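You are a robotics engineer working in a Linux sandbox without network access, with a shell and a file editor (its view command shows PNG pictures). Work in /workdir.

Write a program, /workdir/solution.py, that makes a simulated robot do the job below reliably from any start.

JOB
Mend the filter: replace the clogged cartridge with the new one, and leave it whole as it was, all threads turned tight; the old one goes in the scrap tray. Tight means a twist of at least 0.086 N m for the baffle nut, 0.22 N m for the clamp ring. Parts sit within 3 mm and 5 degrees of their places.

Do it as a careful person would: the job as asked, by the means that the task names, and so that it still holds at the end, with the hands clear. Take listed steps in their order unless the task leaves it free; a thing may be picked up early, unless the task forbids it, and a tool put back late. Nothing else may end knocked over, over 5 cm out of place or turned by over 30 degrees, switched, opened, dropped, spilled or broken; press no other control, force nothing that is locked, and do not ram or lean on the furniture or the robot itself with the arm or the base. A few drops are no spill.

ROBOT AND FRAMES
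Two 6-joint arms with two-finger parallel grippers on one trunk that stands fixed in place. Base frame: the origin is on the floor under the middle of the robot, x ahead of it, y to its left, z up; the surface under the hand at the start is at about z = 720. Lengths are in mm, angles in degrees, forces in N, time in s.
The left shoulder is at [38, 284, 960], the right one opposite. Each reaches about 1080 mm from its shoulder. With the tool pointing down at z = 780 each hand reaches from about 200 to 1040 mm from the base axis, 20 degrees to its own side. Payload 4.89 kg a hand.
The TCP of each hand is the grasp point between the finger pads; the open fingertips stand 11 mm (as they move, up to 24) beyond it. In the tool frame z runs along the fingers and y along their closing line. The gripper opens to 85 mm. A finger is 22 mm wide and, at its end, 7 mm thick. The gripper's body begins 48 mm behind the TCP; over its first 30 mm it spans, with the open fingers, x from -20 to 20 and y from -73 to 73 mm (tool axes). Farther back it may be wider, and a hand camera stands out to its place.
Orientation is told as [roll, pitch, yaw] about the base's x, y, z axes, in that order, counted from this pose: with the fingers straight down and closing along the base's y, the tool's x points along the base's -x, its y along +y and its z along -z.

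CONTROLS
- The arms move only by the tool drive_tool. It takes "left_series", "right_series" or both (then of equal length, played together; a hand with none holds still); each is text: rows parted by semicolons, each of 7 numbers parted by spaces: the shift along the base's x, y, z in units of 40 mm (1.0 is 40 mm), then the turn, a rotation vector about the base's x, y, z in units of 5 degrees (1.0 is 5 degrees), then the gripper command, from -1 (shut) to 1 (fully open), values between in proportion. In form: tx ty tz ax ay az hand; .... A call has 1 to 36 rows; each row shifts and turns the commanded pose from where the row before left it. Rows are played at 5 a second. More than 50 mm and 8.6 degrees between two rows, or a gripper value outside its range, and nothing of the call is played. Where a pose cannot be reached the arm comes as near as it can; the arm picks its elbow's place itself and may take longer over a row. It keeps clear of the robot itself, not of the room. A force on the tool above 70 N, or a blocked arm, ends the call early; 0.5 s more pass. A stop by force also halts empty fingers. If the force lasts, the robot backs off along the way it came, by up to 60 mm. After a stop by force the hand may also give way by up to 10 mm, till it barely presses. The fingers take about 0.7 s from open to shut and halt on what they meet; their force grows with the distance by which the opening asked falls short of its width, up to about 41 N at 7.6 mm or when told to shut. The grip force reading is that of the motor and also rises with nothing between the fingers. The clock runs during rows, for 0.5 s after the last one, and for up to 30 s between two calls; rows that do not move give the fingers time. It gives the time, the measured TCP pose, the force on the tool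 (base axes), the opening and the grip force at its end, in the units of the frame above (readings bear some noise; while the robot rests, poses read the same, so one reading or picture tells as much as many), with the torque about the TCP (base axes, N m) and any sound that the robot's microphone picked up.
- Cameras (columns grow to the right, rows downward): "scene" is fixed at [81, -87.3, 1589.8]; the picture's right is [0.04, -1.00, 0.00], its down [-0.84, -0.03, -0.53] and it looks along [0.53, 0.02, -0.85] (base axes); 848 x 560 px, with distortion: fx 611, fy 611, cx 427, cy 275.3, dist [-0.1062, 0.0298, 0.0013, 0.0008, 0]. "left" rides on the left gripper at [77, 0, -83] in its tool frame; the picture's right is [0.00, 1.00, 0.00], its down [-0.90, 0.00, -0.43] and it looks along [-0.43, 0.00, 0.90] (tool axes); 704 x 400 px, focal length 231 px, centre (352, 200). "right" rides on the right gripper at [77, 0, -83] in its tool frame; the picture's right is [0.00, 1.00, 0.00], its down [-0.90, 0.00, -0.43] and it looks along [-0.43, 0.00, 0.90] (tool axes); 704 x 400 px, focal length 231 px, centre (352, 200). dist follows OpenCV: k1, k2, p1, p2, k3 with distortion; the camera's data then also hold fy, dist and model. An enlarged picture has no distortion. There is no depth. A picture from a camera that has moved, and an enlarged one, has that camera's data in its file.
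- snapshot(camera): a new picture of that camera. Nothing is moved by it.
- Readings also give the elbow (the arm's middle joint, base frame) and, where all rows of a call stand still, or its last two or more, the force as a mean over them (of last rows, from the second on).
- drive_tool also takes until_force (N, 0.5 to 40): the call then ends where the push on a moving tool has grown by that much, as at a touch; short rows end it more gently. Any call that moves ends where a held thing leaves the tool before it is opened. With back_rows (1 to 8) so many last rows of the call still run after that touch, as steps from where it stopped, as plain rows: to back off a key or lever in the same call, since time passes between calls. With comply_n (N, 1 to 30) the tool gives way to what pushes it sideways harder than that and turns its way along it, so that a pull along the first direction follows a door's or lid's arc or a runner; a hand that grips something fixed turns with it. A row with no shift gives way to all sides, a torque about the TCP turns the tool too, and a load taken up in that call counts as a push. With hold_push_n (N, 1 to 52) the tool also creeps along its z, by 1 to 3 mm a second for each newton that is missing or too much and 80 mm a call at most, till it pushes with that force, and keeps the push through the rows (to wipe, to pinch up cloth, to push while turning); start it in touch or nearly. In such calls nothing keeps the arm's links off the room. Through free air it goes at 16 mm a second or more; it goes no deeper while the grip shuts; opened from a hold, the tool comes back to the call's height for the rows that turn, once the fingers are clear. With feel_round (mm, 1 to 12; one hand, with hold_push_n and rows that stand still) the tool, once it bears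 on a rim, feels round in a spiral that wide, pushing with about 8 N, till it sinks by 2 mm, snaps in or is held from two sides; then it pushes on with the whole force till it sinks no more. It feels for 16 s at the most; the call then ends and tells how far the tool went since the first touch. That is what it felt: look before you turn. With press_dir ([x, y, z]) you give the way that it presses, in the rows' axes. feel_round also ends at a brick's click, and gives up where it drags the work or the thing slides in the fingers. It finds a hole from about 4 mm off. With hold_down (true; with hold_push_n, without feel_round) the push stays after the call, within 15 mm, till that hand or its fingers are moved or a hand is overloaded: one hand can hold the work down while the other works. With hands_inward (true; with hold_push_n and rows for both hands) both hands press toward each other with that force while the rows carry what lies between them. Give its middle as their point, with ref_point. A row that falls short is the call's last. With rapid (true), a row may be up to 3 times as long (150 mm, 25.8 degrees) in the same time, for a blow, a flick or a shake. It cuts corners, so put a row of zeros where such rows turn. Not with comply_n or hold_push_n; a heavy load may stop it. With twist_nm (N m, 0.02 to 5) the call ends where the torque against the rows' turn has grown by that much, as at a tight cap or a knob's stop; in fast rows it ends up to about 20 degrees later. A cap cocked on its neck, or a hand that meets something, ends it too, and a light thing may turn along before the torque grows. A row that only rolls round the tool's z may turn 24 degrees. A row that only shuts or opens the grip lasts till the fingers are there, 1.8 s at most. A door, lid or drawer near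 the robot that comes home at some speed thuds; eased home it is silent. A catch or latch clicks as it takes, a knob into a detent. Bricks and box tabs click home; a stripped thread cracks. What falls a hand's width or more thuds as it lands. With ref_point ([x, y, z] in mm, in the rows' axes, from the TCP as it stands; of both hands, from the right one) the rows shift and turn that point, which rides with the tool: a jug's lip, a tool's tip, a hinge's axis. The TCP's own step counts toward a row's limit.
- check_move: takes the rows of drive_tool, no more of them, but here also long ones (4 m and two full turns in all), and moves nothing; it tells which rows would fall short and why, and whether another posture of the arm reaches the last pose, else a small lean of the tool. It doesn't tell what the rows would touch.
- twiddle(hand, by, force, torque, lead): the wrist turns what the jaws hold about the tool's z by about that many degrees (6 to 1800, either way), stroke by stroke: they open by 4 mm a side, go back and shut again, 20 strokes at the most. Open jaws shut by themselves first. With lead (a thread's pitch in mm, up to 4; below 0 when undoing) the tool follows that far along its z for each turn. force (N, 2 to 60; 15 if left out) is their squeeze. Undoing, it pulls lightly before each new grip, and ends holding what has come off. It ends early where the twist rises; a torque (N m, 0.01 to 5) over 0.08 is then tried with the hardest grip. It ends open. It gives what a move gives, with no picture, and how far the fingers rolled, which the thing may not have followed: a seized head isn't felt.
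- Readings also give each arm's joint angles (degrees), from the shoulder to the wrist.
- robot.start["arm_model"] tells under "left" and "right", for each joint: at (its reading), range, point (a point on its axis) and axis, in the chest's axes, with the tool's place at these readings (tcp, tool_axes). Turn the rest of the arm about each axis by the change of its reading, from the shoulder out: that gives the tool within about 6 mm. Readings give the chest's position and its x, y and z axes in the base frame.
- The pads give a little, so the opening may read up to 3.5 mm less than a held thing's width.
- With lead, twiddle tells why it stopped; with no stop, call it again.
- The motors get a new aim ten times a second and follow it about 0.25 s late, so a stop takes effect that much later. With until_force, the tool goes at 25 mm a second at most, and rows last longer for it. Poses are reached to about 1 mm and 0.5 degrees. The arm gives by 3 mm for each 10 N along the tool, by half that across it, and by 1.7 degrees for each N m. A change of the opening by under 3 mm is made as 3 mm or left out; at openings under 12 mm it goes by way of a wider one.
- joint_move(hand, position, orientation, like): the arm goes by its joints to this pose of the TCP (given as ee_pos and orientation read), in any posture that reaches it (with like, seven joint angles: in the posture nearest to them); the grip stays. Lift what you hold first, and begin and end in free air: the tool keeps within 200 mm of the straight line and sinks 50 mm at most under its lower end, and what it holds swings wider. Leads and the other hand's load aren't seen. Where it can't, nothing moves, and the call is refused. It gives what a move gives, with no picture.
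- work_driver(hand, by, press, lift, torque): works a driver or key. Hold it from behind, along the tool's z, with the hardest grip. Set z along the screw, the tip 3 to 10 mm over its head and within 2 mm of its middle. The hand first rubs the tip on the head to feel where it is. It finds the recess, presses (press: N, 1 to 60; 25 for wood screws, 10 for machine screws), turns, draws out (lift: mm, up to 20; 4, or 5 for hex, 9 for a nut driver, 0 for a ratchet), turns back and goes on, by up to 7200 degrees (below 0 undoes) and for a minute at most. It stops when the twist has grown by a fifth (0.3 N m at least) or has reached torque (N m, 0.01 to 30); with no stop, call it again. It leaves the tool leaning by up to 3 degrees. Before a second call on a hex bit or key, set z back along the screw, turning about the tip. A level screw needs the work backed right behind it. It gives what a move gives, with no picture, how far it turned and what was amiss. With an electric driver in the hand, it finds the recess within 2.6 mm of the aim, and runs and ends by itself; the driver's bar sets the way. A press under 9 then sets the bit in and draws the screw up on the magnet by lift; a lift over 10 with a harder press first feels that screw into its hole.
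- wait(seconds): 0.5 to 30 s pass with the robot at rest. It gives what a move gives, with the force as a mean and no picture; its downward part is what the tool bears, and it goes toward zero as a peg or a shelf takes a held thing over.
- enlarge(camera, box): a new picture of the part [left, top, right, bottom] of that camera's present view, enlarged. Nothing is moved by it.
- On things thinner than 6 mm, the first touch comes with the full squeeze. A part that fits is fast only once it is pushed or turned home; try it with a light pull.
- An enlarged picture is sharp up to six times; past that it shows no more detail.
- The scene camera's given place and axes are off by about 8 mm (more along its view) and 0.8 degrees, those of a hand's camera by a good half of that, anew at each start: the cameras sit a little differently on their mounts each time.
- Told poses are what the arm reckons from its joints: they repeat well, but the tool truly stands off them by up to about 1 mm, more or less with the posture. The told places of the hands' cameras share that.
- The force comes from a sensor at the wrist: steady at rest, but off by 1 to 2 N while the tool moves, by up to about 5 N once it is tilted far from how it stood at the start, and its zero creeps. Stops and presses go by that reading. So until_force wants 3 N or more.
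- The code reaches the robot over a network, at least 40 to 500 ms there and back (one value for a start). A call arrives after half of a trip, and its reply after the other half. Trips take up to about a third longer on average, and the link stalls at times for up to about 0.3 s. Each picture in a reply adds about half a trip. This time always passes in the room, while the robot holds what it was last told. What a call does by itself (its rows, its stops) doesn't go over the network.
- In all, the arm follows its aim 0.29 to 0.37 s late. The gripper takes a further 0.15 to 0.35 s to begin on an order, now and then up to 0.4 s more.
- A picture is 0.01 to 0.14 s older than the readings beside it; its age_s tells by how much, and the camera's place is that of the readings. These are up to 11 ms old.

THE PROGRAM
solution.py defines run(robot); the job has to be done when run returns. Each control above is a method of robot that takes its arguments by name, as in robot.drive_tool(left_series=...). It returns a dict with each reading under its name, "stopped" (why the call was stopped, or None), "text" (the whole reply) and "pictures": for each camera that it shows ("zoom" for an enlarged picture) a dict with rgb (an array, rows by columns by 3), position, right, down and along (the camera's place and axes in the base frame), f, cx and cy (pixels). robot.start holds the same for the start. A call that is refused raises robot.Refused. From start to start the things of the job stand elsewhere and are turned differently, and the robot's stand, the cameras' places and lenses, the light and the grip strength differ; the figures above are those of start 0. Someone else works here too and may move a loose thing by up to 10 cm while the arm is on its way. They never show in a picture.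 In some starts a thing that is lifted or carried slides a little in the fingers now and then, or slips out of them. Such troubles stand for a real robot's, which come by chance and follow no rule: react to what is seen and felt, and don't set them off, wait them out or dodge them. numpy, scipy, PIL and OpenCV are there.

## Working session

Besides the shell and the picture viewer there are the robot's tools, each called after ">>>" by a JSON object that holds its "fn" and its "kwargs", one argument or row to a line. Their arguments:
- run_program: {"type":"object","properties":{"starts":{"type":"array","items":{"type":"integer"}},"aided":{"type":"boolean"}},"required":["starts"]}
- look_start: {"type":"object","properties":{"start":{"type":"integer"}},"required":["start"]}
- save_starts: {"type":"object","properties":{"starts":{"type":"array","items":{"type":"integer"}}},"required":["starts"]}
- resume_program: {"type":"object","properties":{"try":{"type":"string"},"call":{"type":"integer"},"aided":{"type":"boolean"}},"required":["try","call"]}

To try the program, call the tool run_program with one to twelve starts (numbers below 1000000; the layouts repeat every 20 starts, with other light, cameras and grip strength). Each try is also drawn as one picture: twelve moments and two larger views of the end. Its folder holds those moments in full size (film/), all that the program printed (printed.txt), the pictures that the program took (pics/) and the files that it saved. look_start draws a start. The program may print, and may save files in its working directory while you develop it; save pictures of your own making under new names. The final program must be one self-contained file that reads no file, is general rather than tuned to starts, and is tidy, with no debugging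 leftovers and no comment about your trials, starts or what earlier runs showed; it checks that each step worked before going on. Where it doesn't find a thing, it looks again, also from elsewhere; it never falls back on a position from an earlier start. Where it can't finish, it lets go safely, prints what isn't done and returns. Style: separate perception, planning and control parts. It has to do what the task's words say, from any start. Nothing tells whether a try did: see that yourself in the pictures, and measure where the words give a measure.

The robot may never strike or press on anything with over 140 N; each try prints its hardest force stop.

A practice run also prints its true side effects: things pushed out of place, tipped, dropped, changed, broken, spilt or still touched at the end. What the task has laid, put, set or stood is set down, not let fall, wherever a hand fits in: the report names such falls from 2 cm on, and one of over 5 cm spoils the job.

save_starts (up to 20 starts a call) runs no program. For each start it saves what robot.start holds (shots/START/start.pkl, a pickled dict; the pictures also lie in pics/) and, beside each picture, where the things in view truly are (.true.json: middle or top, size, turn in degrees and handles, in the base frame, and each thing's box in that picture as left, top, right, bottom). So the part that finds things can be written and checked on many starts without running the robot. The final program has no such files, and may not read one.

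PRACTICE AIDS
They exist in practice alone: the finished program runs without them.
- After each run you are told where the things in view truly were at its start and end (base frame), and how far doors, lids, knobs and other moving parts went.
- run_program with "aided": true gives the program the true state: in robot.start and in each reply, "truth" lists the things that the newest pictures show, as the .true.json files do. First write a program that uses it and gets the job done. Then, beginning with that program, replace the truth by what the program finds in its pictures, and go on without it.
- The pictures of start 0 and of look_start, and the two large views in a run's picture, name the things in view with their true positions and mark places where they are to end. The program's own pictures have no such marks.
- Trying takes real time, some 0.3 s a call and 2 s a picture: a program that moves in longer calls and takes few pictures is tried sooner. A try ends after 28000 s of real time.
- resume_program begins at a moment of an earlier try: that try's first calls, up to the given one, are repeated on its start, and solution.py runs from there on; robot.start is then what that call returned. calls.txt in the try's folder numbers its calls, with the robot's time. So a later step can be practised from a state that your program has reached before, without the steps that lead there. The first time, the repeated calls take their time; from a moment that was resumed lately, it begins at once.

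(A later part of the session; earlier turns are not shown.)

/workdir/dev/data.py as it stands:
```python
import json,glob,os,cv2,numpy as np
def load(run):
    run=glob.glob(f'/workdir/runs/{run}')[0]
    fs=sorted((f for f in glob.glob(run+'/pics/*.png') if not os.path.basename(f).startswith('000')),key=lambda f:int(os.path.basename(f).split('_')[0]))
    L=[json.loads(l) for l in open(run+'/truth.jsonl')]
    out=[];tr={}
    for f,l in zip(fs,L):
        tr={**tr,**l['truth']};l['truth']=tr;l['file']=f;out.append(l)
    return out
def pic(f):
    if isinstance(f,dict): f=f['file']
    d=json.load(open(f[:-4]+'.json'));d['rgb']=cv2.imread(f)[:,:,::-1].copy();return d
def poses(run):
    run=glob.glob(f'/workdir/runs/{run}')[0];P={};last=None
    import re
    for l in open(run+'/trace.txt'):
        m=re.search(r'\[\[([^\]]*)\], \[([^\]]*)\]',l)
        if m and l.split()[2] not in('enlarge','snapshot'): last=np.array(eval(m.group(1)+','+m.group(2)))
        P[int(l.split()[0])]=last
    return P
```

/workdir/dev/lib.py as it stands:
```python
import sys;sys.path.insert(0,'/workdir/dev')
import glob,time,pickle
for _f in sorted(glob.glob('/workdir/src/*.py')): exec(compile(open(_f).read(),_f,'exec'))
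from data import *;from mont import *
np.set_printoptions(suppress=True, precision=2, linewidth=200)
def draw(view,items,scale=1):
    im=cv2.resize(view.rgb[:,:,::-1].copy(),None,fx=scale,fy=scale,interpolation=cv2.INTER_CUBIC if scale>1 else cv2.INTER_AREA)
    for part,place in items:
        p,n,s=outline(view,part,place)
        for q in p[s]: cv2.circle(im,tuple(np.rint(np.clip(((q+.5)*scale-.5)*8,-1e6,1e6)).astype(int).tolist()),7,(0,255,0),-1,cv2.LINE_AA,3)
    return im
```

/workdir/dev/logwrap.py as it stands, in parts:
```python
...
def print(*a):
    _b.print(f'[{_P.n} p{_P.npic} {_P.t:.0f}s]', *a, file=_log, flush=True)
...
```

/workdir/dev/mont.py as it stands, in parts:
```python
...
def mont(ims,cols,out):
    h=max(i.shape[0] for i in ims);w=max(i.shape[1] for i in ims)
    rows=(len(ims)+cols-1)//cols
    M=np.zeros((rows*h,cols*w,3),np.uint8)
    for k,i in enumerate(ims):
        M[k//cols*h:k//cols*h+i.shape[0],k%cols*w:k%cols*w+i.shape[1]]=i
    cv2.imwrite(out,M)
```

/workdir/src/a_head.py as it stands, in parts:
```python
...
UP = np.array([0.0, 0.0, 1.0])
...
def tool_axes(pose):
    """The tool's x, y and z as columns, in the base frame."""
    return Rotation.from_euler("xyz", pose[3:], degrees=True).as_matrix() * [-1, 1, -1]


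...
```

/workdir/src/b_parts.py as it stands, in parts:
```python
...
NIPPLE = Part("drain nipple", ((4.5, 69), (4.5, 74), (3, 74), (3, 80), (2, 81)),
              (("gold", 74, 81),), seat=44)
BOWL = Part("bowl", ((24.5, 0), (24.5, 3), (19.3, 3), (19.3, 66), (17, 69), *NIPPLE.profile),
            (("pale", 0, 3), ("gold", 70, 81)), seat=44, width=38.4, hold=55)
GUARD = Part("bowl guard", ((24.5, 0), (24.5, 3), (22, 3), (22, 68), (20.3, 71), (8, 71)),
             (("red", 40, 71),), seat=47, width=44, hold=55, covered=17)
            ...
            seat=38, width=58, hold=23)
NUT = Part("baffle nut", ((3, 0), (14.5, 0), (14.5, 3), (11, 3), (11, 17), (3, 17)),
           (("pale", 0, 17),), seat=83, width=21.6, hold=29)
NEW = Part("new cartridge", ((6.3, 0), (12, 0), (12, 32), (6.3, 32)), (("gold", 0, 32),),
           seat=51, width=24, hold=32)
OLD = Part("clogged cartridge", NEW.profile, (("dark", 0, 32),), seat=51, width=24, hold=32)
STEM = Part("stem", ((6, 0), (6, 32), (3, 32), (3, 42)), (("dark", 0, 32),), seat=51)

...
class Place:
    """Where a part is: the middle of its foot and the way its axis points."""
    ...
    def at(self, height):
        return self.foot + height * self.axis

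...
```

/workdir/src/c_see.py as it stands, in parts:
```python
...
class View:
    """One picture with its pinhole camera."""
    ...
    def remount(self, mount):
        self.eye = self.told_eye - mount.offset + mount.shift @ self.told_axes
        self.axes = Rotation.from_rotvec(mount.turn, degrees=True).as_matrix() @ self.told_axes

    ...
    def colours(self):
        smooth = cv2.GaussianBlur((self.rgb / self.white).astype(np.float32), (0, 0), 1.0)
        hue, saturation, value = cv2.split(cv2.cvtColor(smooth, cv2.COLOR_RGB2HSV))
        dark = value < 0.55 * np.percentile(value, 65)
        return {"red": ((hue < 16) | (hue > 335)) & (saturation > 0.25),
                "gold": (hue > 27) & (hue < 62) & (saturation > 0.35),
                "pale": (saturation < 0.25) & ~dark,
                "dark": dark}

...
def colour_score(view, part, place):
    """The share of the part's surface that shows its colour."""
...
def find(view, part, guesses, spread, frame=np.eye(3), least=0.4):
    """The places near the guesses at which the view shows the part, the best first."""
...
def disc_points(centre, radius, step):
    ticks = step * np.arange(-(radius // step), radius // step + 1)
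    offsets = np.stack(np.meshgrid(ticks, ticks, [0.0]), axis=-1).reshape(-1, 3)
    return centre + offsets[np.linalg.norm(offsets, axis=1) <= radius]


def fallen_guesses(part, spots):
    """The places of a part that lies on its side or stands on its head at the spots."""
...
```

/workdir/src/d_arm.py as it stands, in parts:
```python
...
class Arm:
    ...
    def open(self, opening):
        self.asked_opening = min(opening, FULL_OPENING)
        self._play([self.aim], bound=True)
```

View /workdir/dev/m.png

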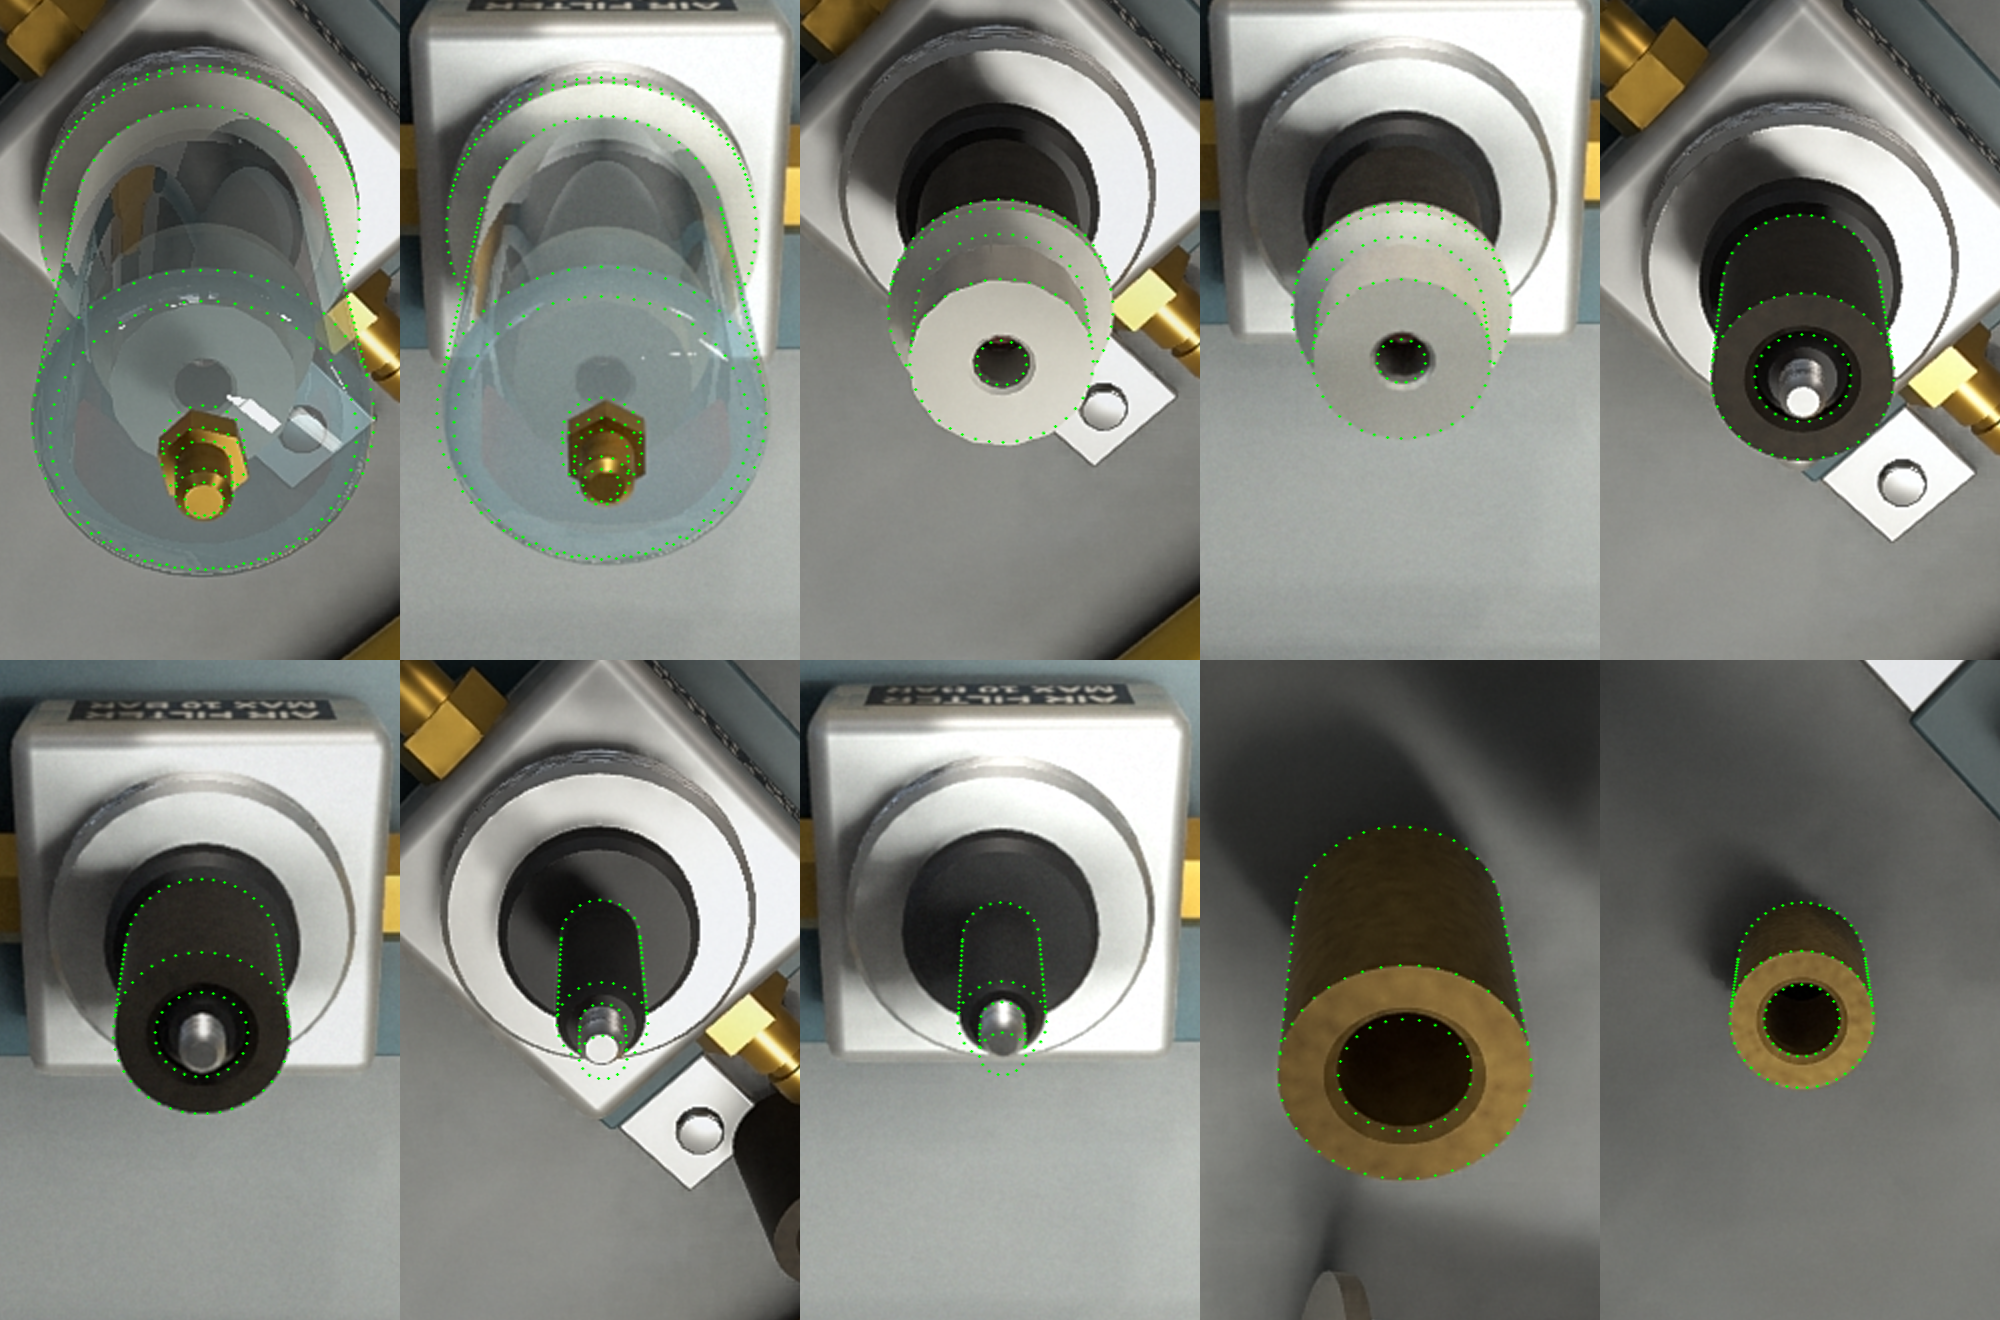

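```bash
cd /workdir && python3 - <<'E'
s=open('/workdir/src/b_parts.py').read()
s=s.replace("((3, 0), (14.5, 0), (14.5, 3), (11, 3), (11, 17), (3, 17))","((3.4, 0), (14.5, 0), (14.5, 3), (11, 6), (11, 17), (3.4, 17))")
s=s.replace("((6.3, 0), (12, 0), (12, 32), (6.3, 32))","((7.5, 0), (12, 0), (12, 32), (7.5, 32))")
s=s.replace("((6, 0), (6, 32), (3, 32), (3, 42)), ((\"dark\", 0, 32),)","((5.8, 0), (5.8, 30), (3, 32), (3, 39)), ((\"dark\", 0, 30),)")
s=s.replace("(19.3, 3), (19.3, 66), (17, 69), *NIPPLE","(19.5, 3), (19.5, 66), *NIPPLE")
open('/workdir/src/b_parts.py','w').write(s)
E
cd dev; cat > t_held.py <<'E'
from lib import *
M=pickle.load(open('mounts.pkl','rb'))
N={'bowl guard':GUARD,'filter bowl':BOWL,'baffle nut':NUT,'clogged cartridge':OLD,'new cartridge':NEW}
ims=[]
for s in (20,24,26,29,31,33,36):
    L=load(f'017_start{s}');P=poses(f'017_start{s}');m,c=M[s]
    for l in L:
        if not l['tag'].startswith('held'): continue
        n=l['tag'][5:];part=N[n];w=View(pic(l));w.remount(m);p=P[l['call']];R=tool_axes(p)
        g=p[:3]+part.hold*R[:,2]+disc_points(0,10,1)[:,[0,2,1]]@R.T
        f=find(w,part,Place(g,-R[:,2]),np.array([3,.3,3,.3,3,.3]),R,least=.2)
        t=l['truth'][n]
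        if f: print(s,n,f[0].at(part.height/2)-t['centre'],(f[0].foot-p[:3])@R,round(f[0].tilt,1),t['tilt'],np.array([x.score for x in f]),colour_score(w,part,f[0]).round(2))
        else: print(s,n,'none',colour_score(w,part,Place(t['centre']-part.height/2*UP,UP)))
        if s in (24,29,36): ims.append(draw(w,[(part,x) for x in f[:1]])[:,150:550])
mont(ims,5,'m.png')
E
python3 t_held.py
```

```text
20 bowl guard [-0.25  0.29 -0.41] [-1.28 -0.17 55.8 ] 0.1 0 [0.78 0.78 0.78 0.44] 1.0
20 filter bowl [-0.47  0.23  0.47] [ 0.02  0.15 54.13] 0.5 0 [0.77 0.76 0.66 0.56] 0.82
20 baffle nut [-0.02  0.39 -0.02] [ 0.13  0.34 29.72] 0.0 0 [0.58 0.58 0.58 0.36] 0.68
20 clogged cartridge [0.59 0.66 0.22] [-0.47  0.31 31.68] 0.3 0 [0.75 0.75 0.75 0.75] 1.0
20 new cartridge [ 0.34  0.47 -0.43] [-0.31  0.33 32.13] 0.4 0 [0.75 0.75 0.75 0.44] 1.0
24 bowl guard [0.43 0.31 0.61] [-0.49 -0.4  53.99] 0.2 0 [0.79 0.79 0.79 0.46] 1.0
24 filter bowl [-0.33 -0.02  1.31] [-0.81 -0.1  53.38] 0.5 0 [0.76 0.76 0.56 0.55] 0.82
24 baffle nut [0.63 0.09 0.19] [-0.85 -0.28 29.41] 0.2 0 [0.63 0.63 0.63 0.63] 0.58
24 clogged cartridge [-0.28  0.25  0.57] [-0.7  -0.11 31.23] 0.2 0 [0.76 0.76 0.76 0.63] 1.0
24 new cartridge [0.07 0.05 0.1 ] [-0.24 -0.29 31.2 ] 0.5 1 [0.74 0.73 0.73 0.73] 1.0
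26 bowl guard [-0.33  0.15  0.91] [ 0.08  0.07 53.69] 0.4 0 [0.78 0.78 0.78 0.49] 0.93
26 filter bowl [-0.41  0.37  1.63] [-0.43 -0.08 52.27] 0.4 0 [0.77 0.77 0.77 0.62] 0.73
26 baffle nut [0.31 0.02 0.27] [-0.42  0.05 28.73] 0.4 0 [0.6 0.6 0.6 0.6] 0.84
26 clogged cartridge [0.34 0.43 0.16] [-0.49  0.21 31.94] 0.2 0 [0.73 0.73 0.73 0.62] 1.0
26 new cartridge [-0.37  0.15  0.44] [ 0.38  0.13 30.56] 0.2 0 [0.68 0.68 0.68 0.68] 1.0
29 bowl guard [-0.21  0.13 -0.09] [ 0.42  0.06 55.19] 0.3 0 [0.84 0.84 0.84 0.52] 1.0
29 filter bowl [-0.54  0.74  0.74] [ 0.46  0.38 52.96] 0.6 0 [0.75 0.75 0.54 0.53] 0.82
29 baffle nut [-0.58  0.02  0.46] [ 0.64  0.43 29.14] 0.1 0 [0.58 0.58 0.58 0.33] 0.63
29 clogged cartridge [-0.38  0.25  0.57] [ 0.58  0.3  31.63] 0.4 0 [0.76 0.76 0.76 0.73] 1.0
29 new cartridge [-0.27  0.27  0.27] [ 0.16  0.32 31.03] 0.6 0 [0.73 0.73 0.73 0.63] 0.94
31 bowl guard [ 0.1  -0.2  -0.27] [ 0.2  -0.49 55.37] 0.2 0 [0.77 0.77 0.74 0.44] 1.0
31 filter bowl [-0.71 -0.27  0.76] [ 0.33 -0.52 53.64] 0.4 0 [0.71 0.71 0.53 0.49] 0.77
31 baffle nut [ 0.32 -0.59 -0.61] [ 0.51 -0.25 29.91] 0.2 0 [0.6  0.59 0.59 0.59] 0.63
31 clogged cartridge [-1.23 -0.16  0.69] [ 0.38 -0.37 31.31] 0.2 0 [0.74 0.74 0.74 0.41] 1.0
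31 new cartridge none 0.21739130433837428
33 bowl guard [-0.21 -0.57  0.4 ] [-0.41 -0.48 54.7 ] 0.2 0 [0.81 0.81 0.81 0.62] 1.0
33 filter bowl [-0.78 -0.52  0.84] [-0.32 -0.17 52.76] 0.6 0 [0.77 0.77 0.67 0.55] 0.82
33 baffle nut [ 0.02 -0.32 -0.33] [ 0.43 -0.39 28.93] 0.1 0 [0.64 0.64 0.63 0.63] 0.68
33 clogged cartridge [ 0.46 -0.28 -0.23] [-0.21 -0.16 32.03] 0.3 0 [0.74 0.74 0.74 0.54] 1.0
33 new cartridge [-0.55 -0.09  0.2 ] [-0.37 -0.27 39.21] 0.5 1 [0.78 0.78 0.78 0.61] 1.0
36 bowl guard [-0.56 -0.42  0.92] [ 0.6   0.05 54.58] 0.2 0 [0.65 0.65 0.42 0.35] 0.77
36 filter bowl [-0.08 -0.95  1.58] [ 0.74 -0.17 53.12] 0.6 0 [0.7  0.68 0.68 0.51] 0.41
36 baffle nut none 0.4210526315567867
36 clogged cartridge [-0.06 -0.12  0.88] [ 0.26 -0.18 31.32] 0.2 0 [0.77 0.77 0.76 0.76] 1.0
36 new cartridge [ 0.29 -0.25  0.79] [-0.07 -0.1  31.01] 0.3 0 [0.72 0.72 0.72 0.72] 1.0
```

View /workdir/dev/m.png

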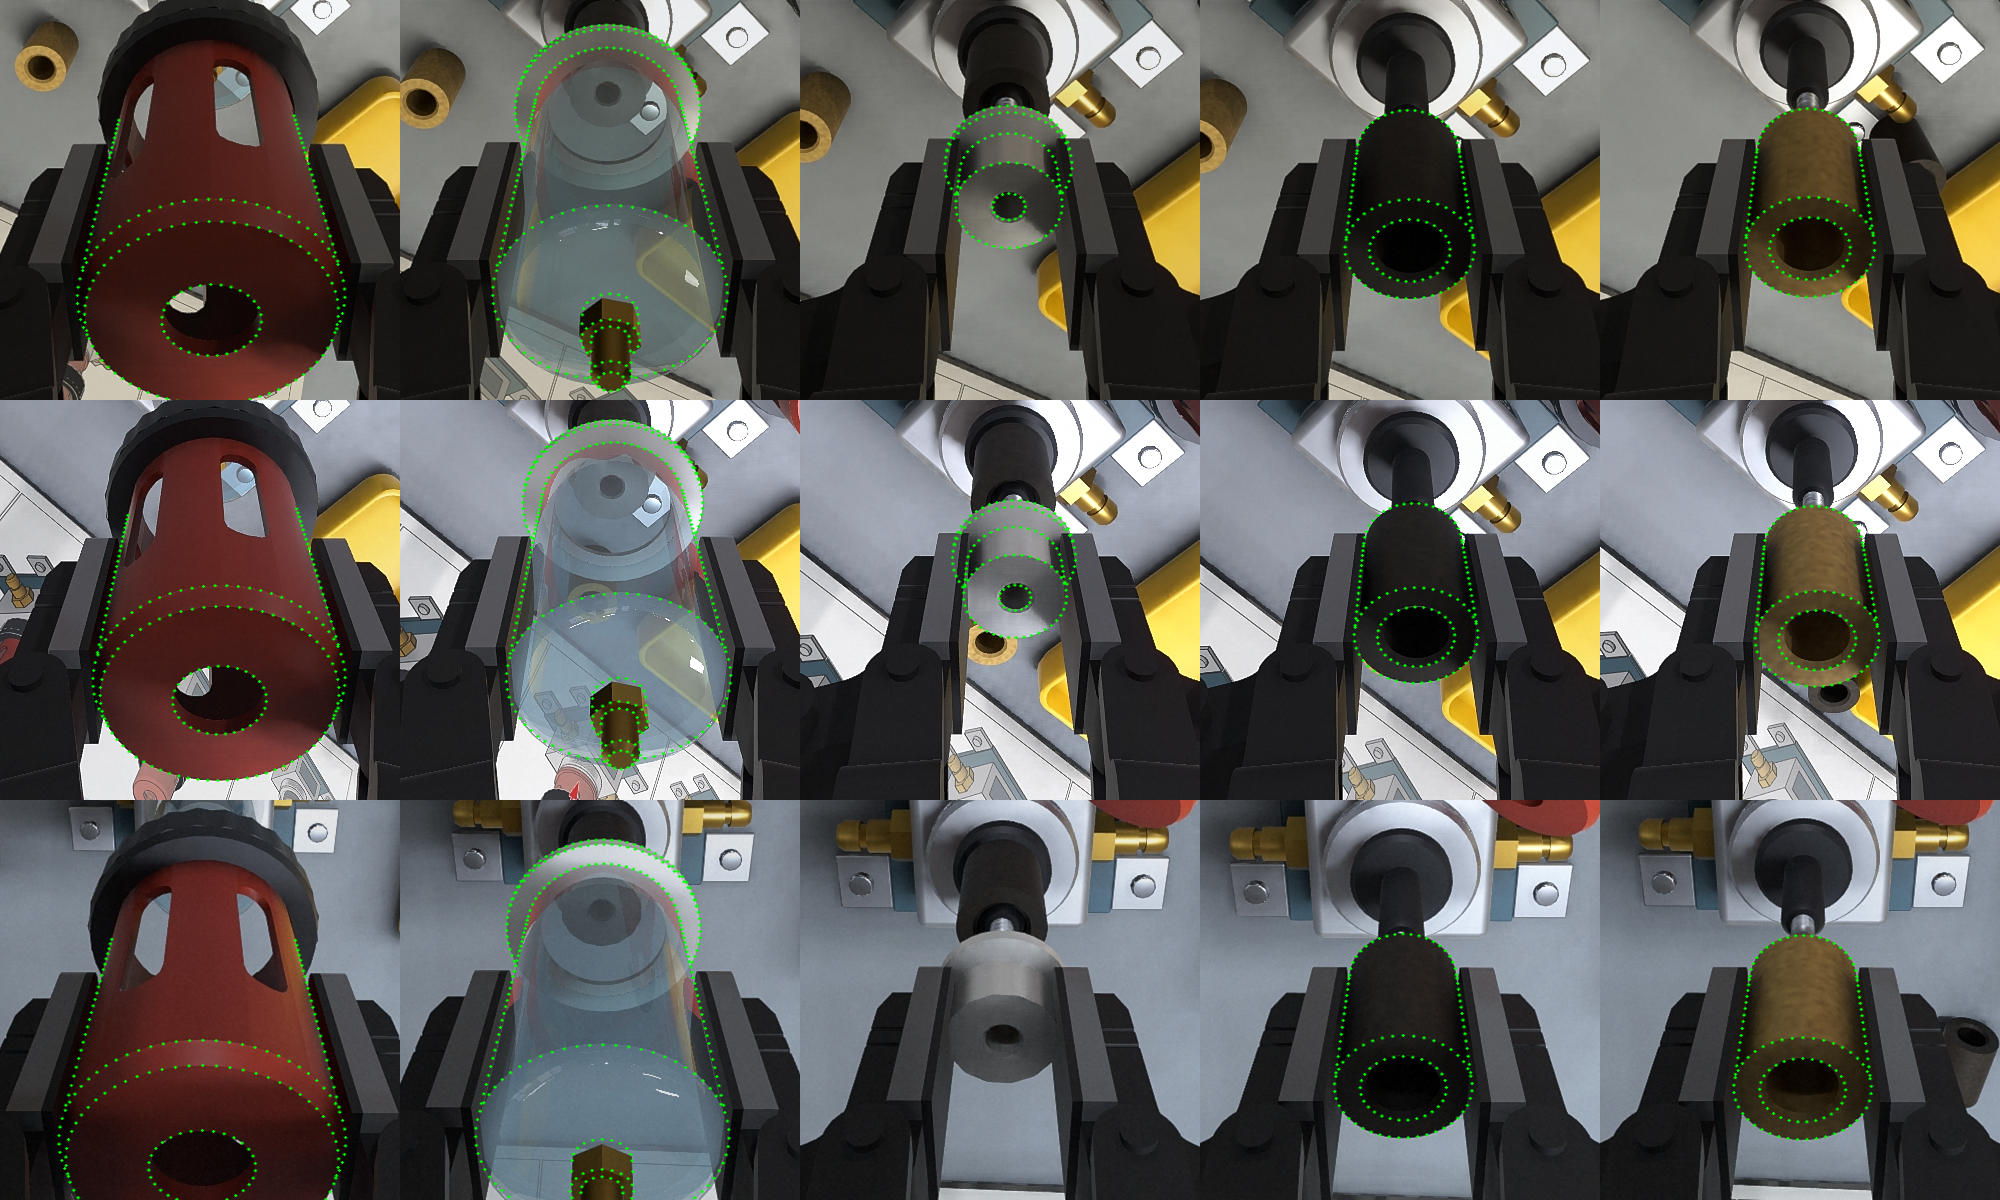

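```bash
cd /workdir && python3 - <<'E'
s=open('/workdir/src/c_see.py').read()
s=s.replace("        dark = value < 0.55 * np.percentile(value, 65)\n","        value /= np.percentile(value, 65) + 1\n").replace('(saturation < 0.25) & ~dark','(saturation < 0.3) & (value > 0.3)').replace('"dark": dark}','"dark": value < 0.65}')
open('/workdir/src/c_see.py','w').write(s)
E
cd dev; sed -n 180,186p ../runs/017_start31/trace.txt | cut -c1-260;  cat > t_fall.py <<'E'
from lib import *
M=pickle.load(open('mounts.pkl','rb'))
N={'bowl guard':GUARD,'filter bowl':BOWL,'baffle nut':NUT,'clogged cartridge':OLD,'new cartridge':NEW}
ims=[]
for s in (20,24,26,29,31,33,36):
    L=load(f'017_start{s}');P=poses(f'017_start{s}');m,c=M[s];seen=set()
    for l in L:
        if not l['tag'].startswith('close') or l['tag'][6:] not in N: continue
        n=l['tag'][6:];part=N[n];w=View(pic(l));w.remount(m);t=l['truth'][n];t0=time.time()
        spots=disc_points(np.array([*t['centre'][:2],c[2]])+[3.3,5,0],40,2)
        f=sorted(find(w,part,Place(spots,UP),np.array([3,3,.3,.5,.5,.5]))+find(w,part,fallen_guesses(part,spots),np.array([3,3,1.5,2,2,10])),key=lambda p:-p.score)
        if f: print(s,n,f[0].at(part.height/2)-t['centre'],round(f[0].tilt,1),t['tilt'],np.array([x.score for x in f]),colour_score(w,part,f[0]).round(2),round(time.time()-t0,1))
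        else: print(s,n,'none',t)
        if n not in seen: ims.append(draw(w,[(part,x) for x in f[:1]])[50:350,202:502])
        seen.add(n)
mont(ims,6,'m.png')
E
python3 t_fall.py
```

```text
180 403.0 snapshot {'camera': 'left'}  ['taken'] new [603, 25, 736] y-43 t0 | filter [415, -33, 741] y-137 t95 | bowl [575, -7, 755] y-145 t0 | baffle [527, -35, 728] y-67 t0 | clamp [575, -7, 730] y82 t4 | clogged [741, -49, 740] y-143 t180
181 405.5 drive_tool {'left_series': 5} [[602.9, 25.0, 890.3], [-0.1, -0.1, 0.1], [0.1, 0.1, -0.2], [0.0, 0.01, -0.01], 49.7, 0.1] [] new [603, 25, 736] y-43 t0 | filter [415, -33, 741] y-137 t95 | bowl [575, -7, 755] y-145 t0 | baffle [527, -35, 728] y-67 t0 
182 405.5 enlarge {'camera': 'left', 'box': [234, 102, 469, 236]}  ['2.98 times; it has an f, cx and cy of its own'] new [603, 25, 736] y-43 t0 | filter [415, -33, 741] y-137 t95 | bowl [575, -7, 755] y-145 t0 | baffle [527, -35, 728] y-67 t0 | clamp [575, -7,
183 407.9 drive_tool {'left_series': 4} [[604.2, 24.0, 784.0], [0.0, 0.1, 0.2], [1.4, 0.1, 4.9], [-0.12, 0.08, 0.03], 54.3, 1.5] [] new [604, 27, 736] y-43 t0 | filter [415, -33, 741] y-137 t95 | bowl [575, 8, 762] y-146 t22 | baffle [527, -35, 728] y-67 t0 | 
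184 411.9 drive_tool {'left_series': 15} [[603.0, 24.7, 783.8], [0.1, 0.2, 0.2], [1.1, 0.4, 4.1], [-0.09, 0.1, 0.01], 55.1, 1.3] [] new [604, 27, 736] y-43 t0 | filter [415, -33, 741] y-137 t95 | bowl [575, 8, 762] y-146 t22 | baffle [527, -35, 728] y-67 t0 | 
185 411.9 enlarge {'camera': 'left', 'box': [234, 153, 469, 287]}  ['2.98 times; it has an f, cx and cy of its own'] new [604, 27, 736] y-43 t0 | filter [415, -33, 741] y-137 t95 | bowl [575, 8, 762] y-146 t22 | baffle [527, -35, 728] y-67 t0 | clamp [575, -3,
186 414.3 drive_tool {'left_series': 1, 'until_force': 5} [[603.4, 24.9, 769.4], [0.0, 0.5, 0.1], [1.7, 0.3, 4.6], [-0.05, 0.17, 0.01], 56.4, 2.6] ["stopped in row 1 (left hand): the force on the tool changed by as much as was asked; the commanded pose now lie
20 bowl guard [ 0.2  -0.02  0.09] 0.2 0 [0.92 0.84 0.68 0.47 0.46] 0.91 3.9
20 bowl guard [0.29 0.15 0.09] 0.4 0 [0.93 0.91 0.7  0.54 0.53] 0.97 3.5
20 filter bowl [ 0.72 -0.43  0.12] 94.4 95 [0.62] 0.45 2.7
20 filter bowl [ 0.59 -0.2   0.03] 94.8 95 [0.69] 0.62 2.7
20 baffle nut [-1.48  3.66  0.46] 178.8 11 [0.82 0.81 0.6  0.55 0.52 0.44] 1.0 3.1
20 baffle nut [-0.56  1.9  -2.52] 0.7 11 [0.68 0.67 0.57 0.47 0.45 0.44] 0.95 2.2
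20 clogged cartridge [-0.5   0.1   0.54] 90.3 90 [0.85 0.85 0.64 0.63] 1.0 1.7
20 clogged cartridge [-5.73 -3.7   0.88] 86.3 90 [0.81 0.79 0.78 0.6 ] 1.0 1.6
20 new cartridge [ 0.6   0.45 -0.16] 93.0 90 [0.77 0.77 0.56 0.55] 0.78 1.3
20 new cartridge [-0.32  0.18  1.44] 90.4 90 [0.8  0.8  0.55 0.41] 0.83 1.6
24 bowl guard [-1.04  1.53 -0.91] 2.1 6 [0.79 0.73 0.53 0.51 0.42] 0.88 3.3
24 bowl guard [-0.61  1.76 -1.82] 3.7 6 [0.91 0.86 0.77 0.59 0.57] 1.0 3.3
24 baffle nut [-0.14 -0.01  0.81] 0.3 0 [0.92 0.71 0.42 0.4 ] 1.0 2.2
24 baffle nut [ 0.27 -0.14  0.83] 0.2 0 [0.91 0.68 0.57 0.5 ] 1.0 2.2
24 clogged cartridge [0.44 0.16 0.01] 170.9 9 [0.91 0.66 0.49 0.44 0.43] 1.0 1.8
24 clogged cartridge [ 0.11  0.14 -0.01] 170.8 9 [0.9  0.76 0.6  0.59 0.53 0.45] 1.0 2.0
24 new cartridge [-0.57  0.26  2.82] 89.2 90 [0.86 0.86 0.67] 0.7 1.2
24 new cartridge [ 0.4  -0.63  1.26] 89.5 90 [0.83 0.83 0.52 0.5  0.45] 0.74 2.7
26 bowl guard [0.09 0.41 0.52] 97.8 98 [0.68 0.61 0.43] 0.86 5.2
26 bowl guard [ 0.98  2.13 -3.42] 96.8 98 [0.74 0.72 0.6  0.55 0.46 0.42] 1.0 2.9
26 baffle nut [ 0.18 -0.43  1.44] 0.6 0 [0.92 0.68 0.43 0.41] 1.0 2.1
26 baffle nut [ 0.03 -0.65  1.3 ] 0.6 0 [0.79 0.59 0.52] 1.0 2.0
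26 clogged cartridge [-0.73  0.39  2.32] 179.7 0 [0.87 0.87 0.62 0.62 0.6 ] 1.0 1.6
26 clogged cartridge [-0.29  0.19  0.99] 0.4 0 [0.86 0.85 0.58 0.56 0.52 0.42 0.4 ] 1.0 1.5
29 bowl guard [-0.29  0.42  0.53] 0.3 0 [0.89 0.85 0.69 0.48] 0.94 2.7
29 bowl guard [ 0.08 -0.22  0.3 ] 0.3 0 [0.92 0.92 0.73 0.55 0.54 0.53] 0.97 2.9
29 filter bowl [ 0.53 -0.53 -3.15] 94.3 95 [0.8] 0.53 1.8
29 filter bowl [ 0.05 -0.46  0.69] 94.5 95 [0.68] 0.75 1.8
29 baffle nut [-0.93  0.07  0.76] 178.9 180 [0.96 0.43 0.43 0.42 0.41 0.4 ] 1.0 2.7
29 baffle nut [-0.17  0.08  0.14] 177.7 180 [0.97 0.48 0.47 0.44 0.43] 1.0 2.1
29 clogged cartridge [-0.73  0.68  0.05] 0.4 180 [0.85 0.85 0.55 0.49] 0.94 1.7
29 clogged cartridge [-0.47  0.3   0.66] 179.6 180 [0.88 0.88 0.85 0.4 ] 1.0 2.4
29 new cartridge [-0.77  0.22  0.09] 171.9 8 [0.88 0.77 0.57 0.56 0.55 0.51] 1.0 1.8
29 new cartridge [-0.38 -0.45 -0.04] 172.2 8 [0.85 0.68 0.55 0.4 ] 0.88 1.5
31 bowl guard [-0.65 -0.21  0.49] 0.1 0 [0.89 0.87 0.66] 1.0 3.1
31 bowl guard [-0.3  -0.11 -0.01] 0.4 0 [0.88 0.76 0.51 0.43 0.42] 0.97 4.3
31 filter bowl [ 0.62 -1.61 -1.15] 95.5 95 [0.63] 0.85 2.2
31 filter bowl [-0.08 -0.63  0.22] 94.6 95 [0.68] 0.47 2.4
31 baffle nut [ 0.04 -0.52  0.3 ] 0.3 0 [0.9  0.69 0.57 0.51 0.43] 0.95 2.7
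31 baffle nut [-0.12 -0.08  0.28] 0.2 0 [0.83 0.59 0.46 0.46 0.43] 1.0 2.8
31 clogged cartridge [-0.66 -0.29  0.89] 179.7 180 [0.93 0.92 0.5 ] 1.0 1.9
31 clogged cartridge [ 0.22 -0.27 -3.21] 0.4 180 [0.94 0.94 0.55 0.52 0.48 0.45] 1.0 2.0
31 new cartridge [ 0.54 -0.44  0.07] 0.1 0 [0.89 0.89 0.61 0.61 0.52] 0.94 1.5
31 new cartridge [-0.02 -0.39  0.33] 179.7 0 [0.65 0.64] 0.41 0.9
33 bowl guard [-0.12 -0.13 -0.05] 97.2 97 [0.78 0.51] 0.92 2.9
33 bowl guard [ 1.08  0.56 -2.76] 96.1 97 [0.74 0.72 0.43 0.42] 1.0 4.6
33 baffle nut [0.64 0.18 0.61] 0.5 0 [0.86 0.67 0.49] 1.0 2.2
33 baffle nut [0.24 0.13 0.6 ] 0.3 0 [0.87 0.63 0.44] 1.0 2.1
33 clogged cartridge [ 1.42  0.82 -0.7 ] 90.7 101 [0.64 0.51] 1.0 1.9
33 clogged cartridge [ 1.05  2.1  -4.84] 95.5 101 [0.74 0.64 0.59 0.53] 1.0 1.6
36 bowl guard [10.14 -1.67 -4.73] 177.1 57 [0.77 0.62 0.61 0.56] 1.0 3.4
36 bowl guard [ -2.76   8.26 -17.  ] 95.5 57 [0.54 0.51 0.48] 0.42 4.7
36 baffle nut [ 0.12 -0.87  0.84] 0.4 0 [0.92 0.7  0.43 0.43] 1.0 3.8
36 baffle nut [-0.12 -1.13  0.78] 0.5 0 [0.83 0.61 0.48] 1.0 4.0
36 clogged cartridge [ 0.39 -0.1   1.02] 90.4 90 [0.83 0.83 0.57 0.53] 1.0 3.4
36 clogged cartridge [-0.29 -1.8   2.57] 91.7 90 [0.86 0.78 0.71 0.64] 0.87 2.8
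```

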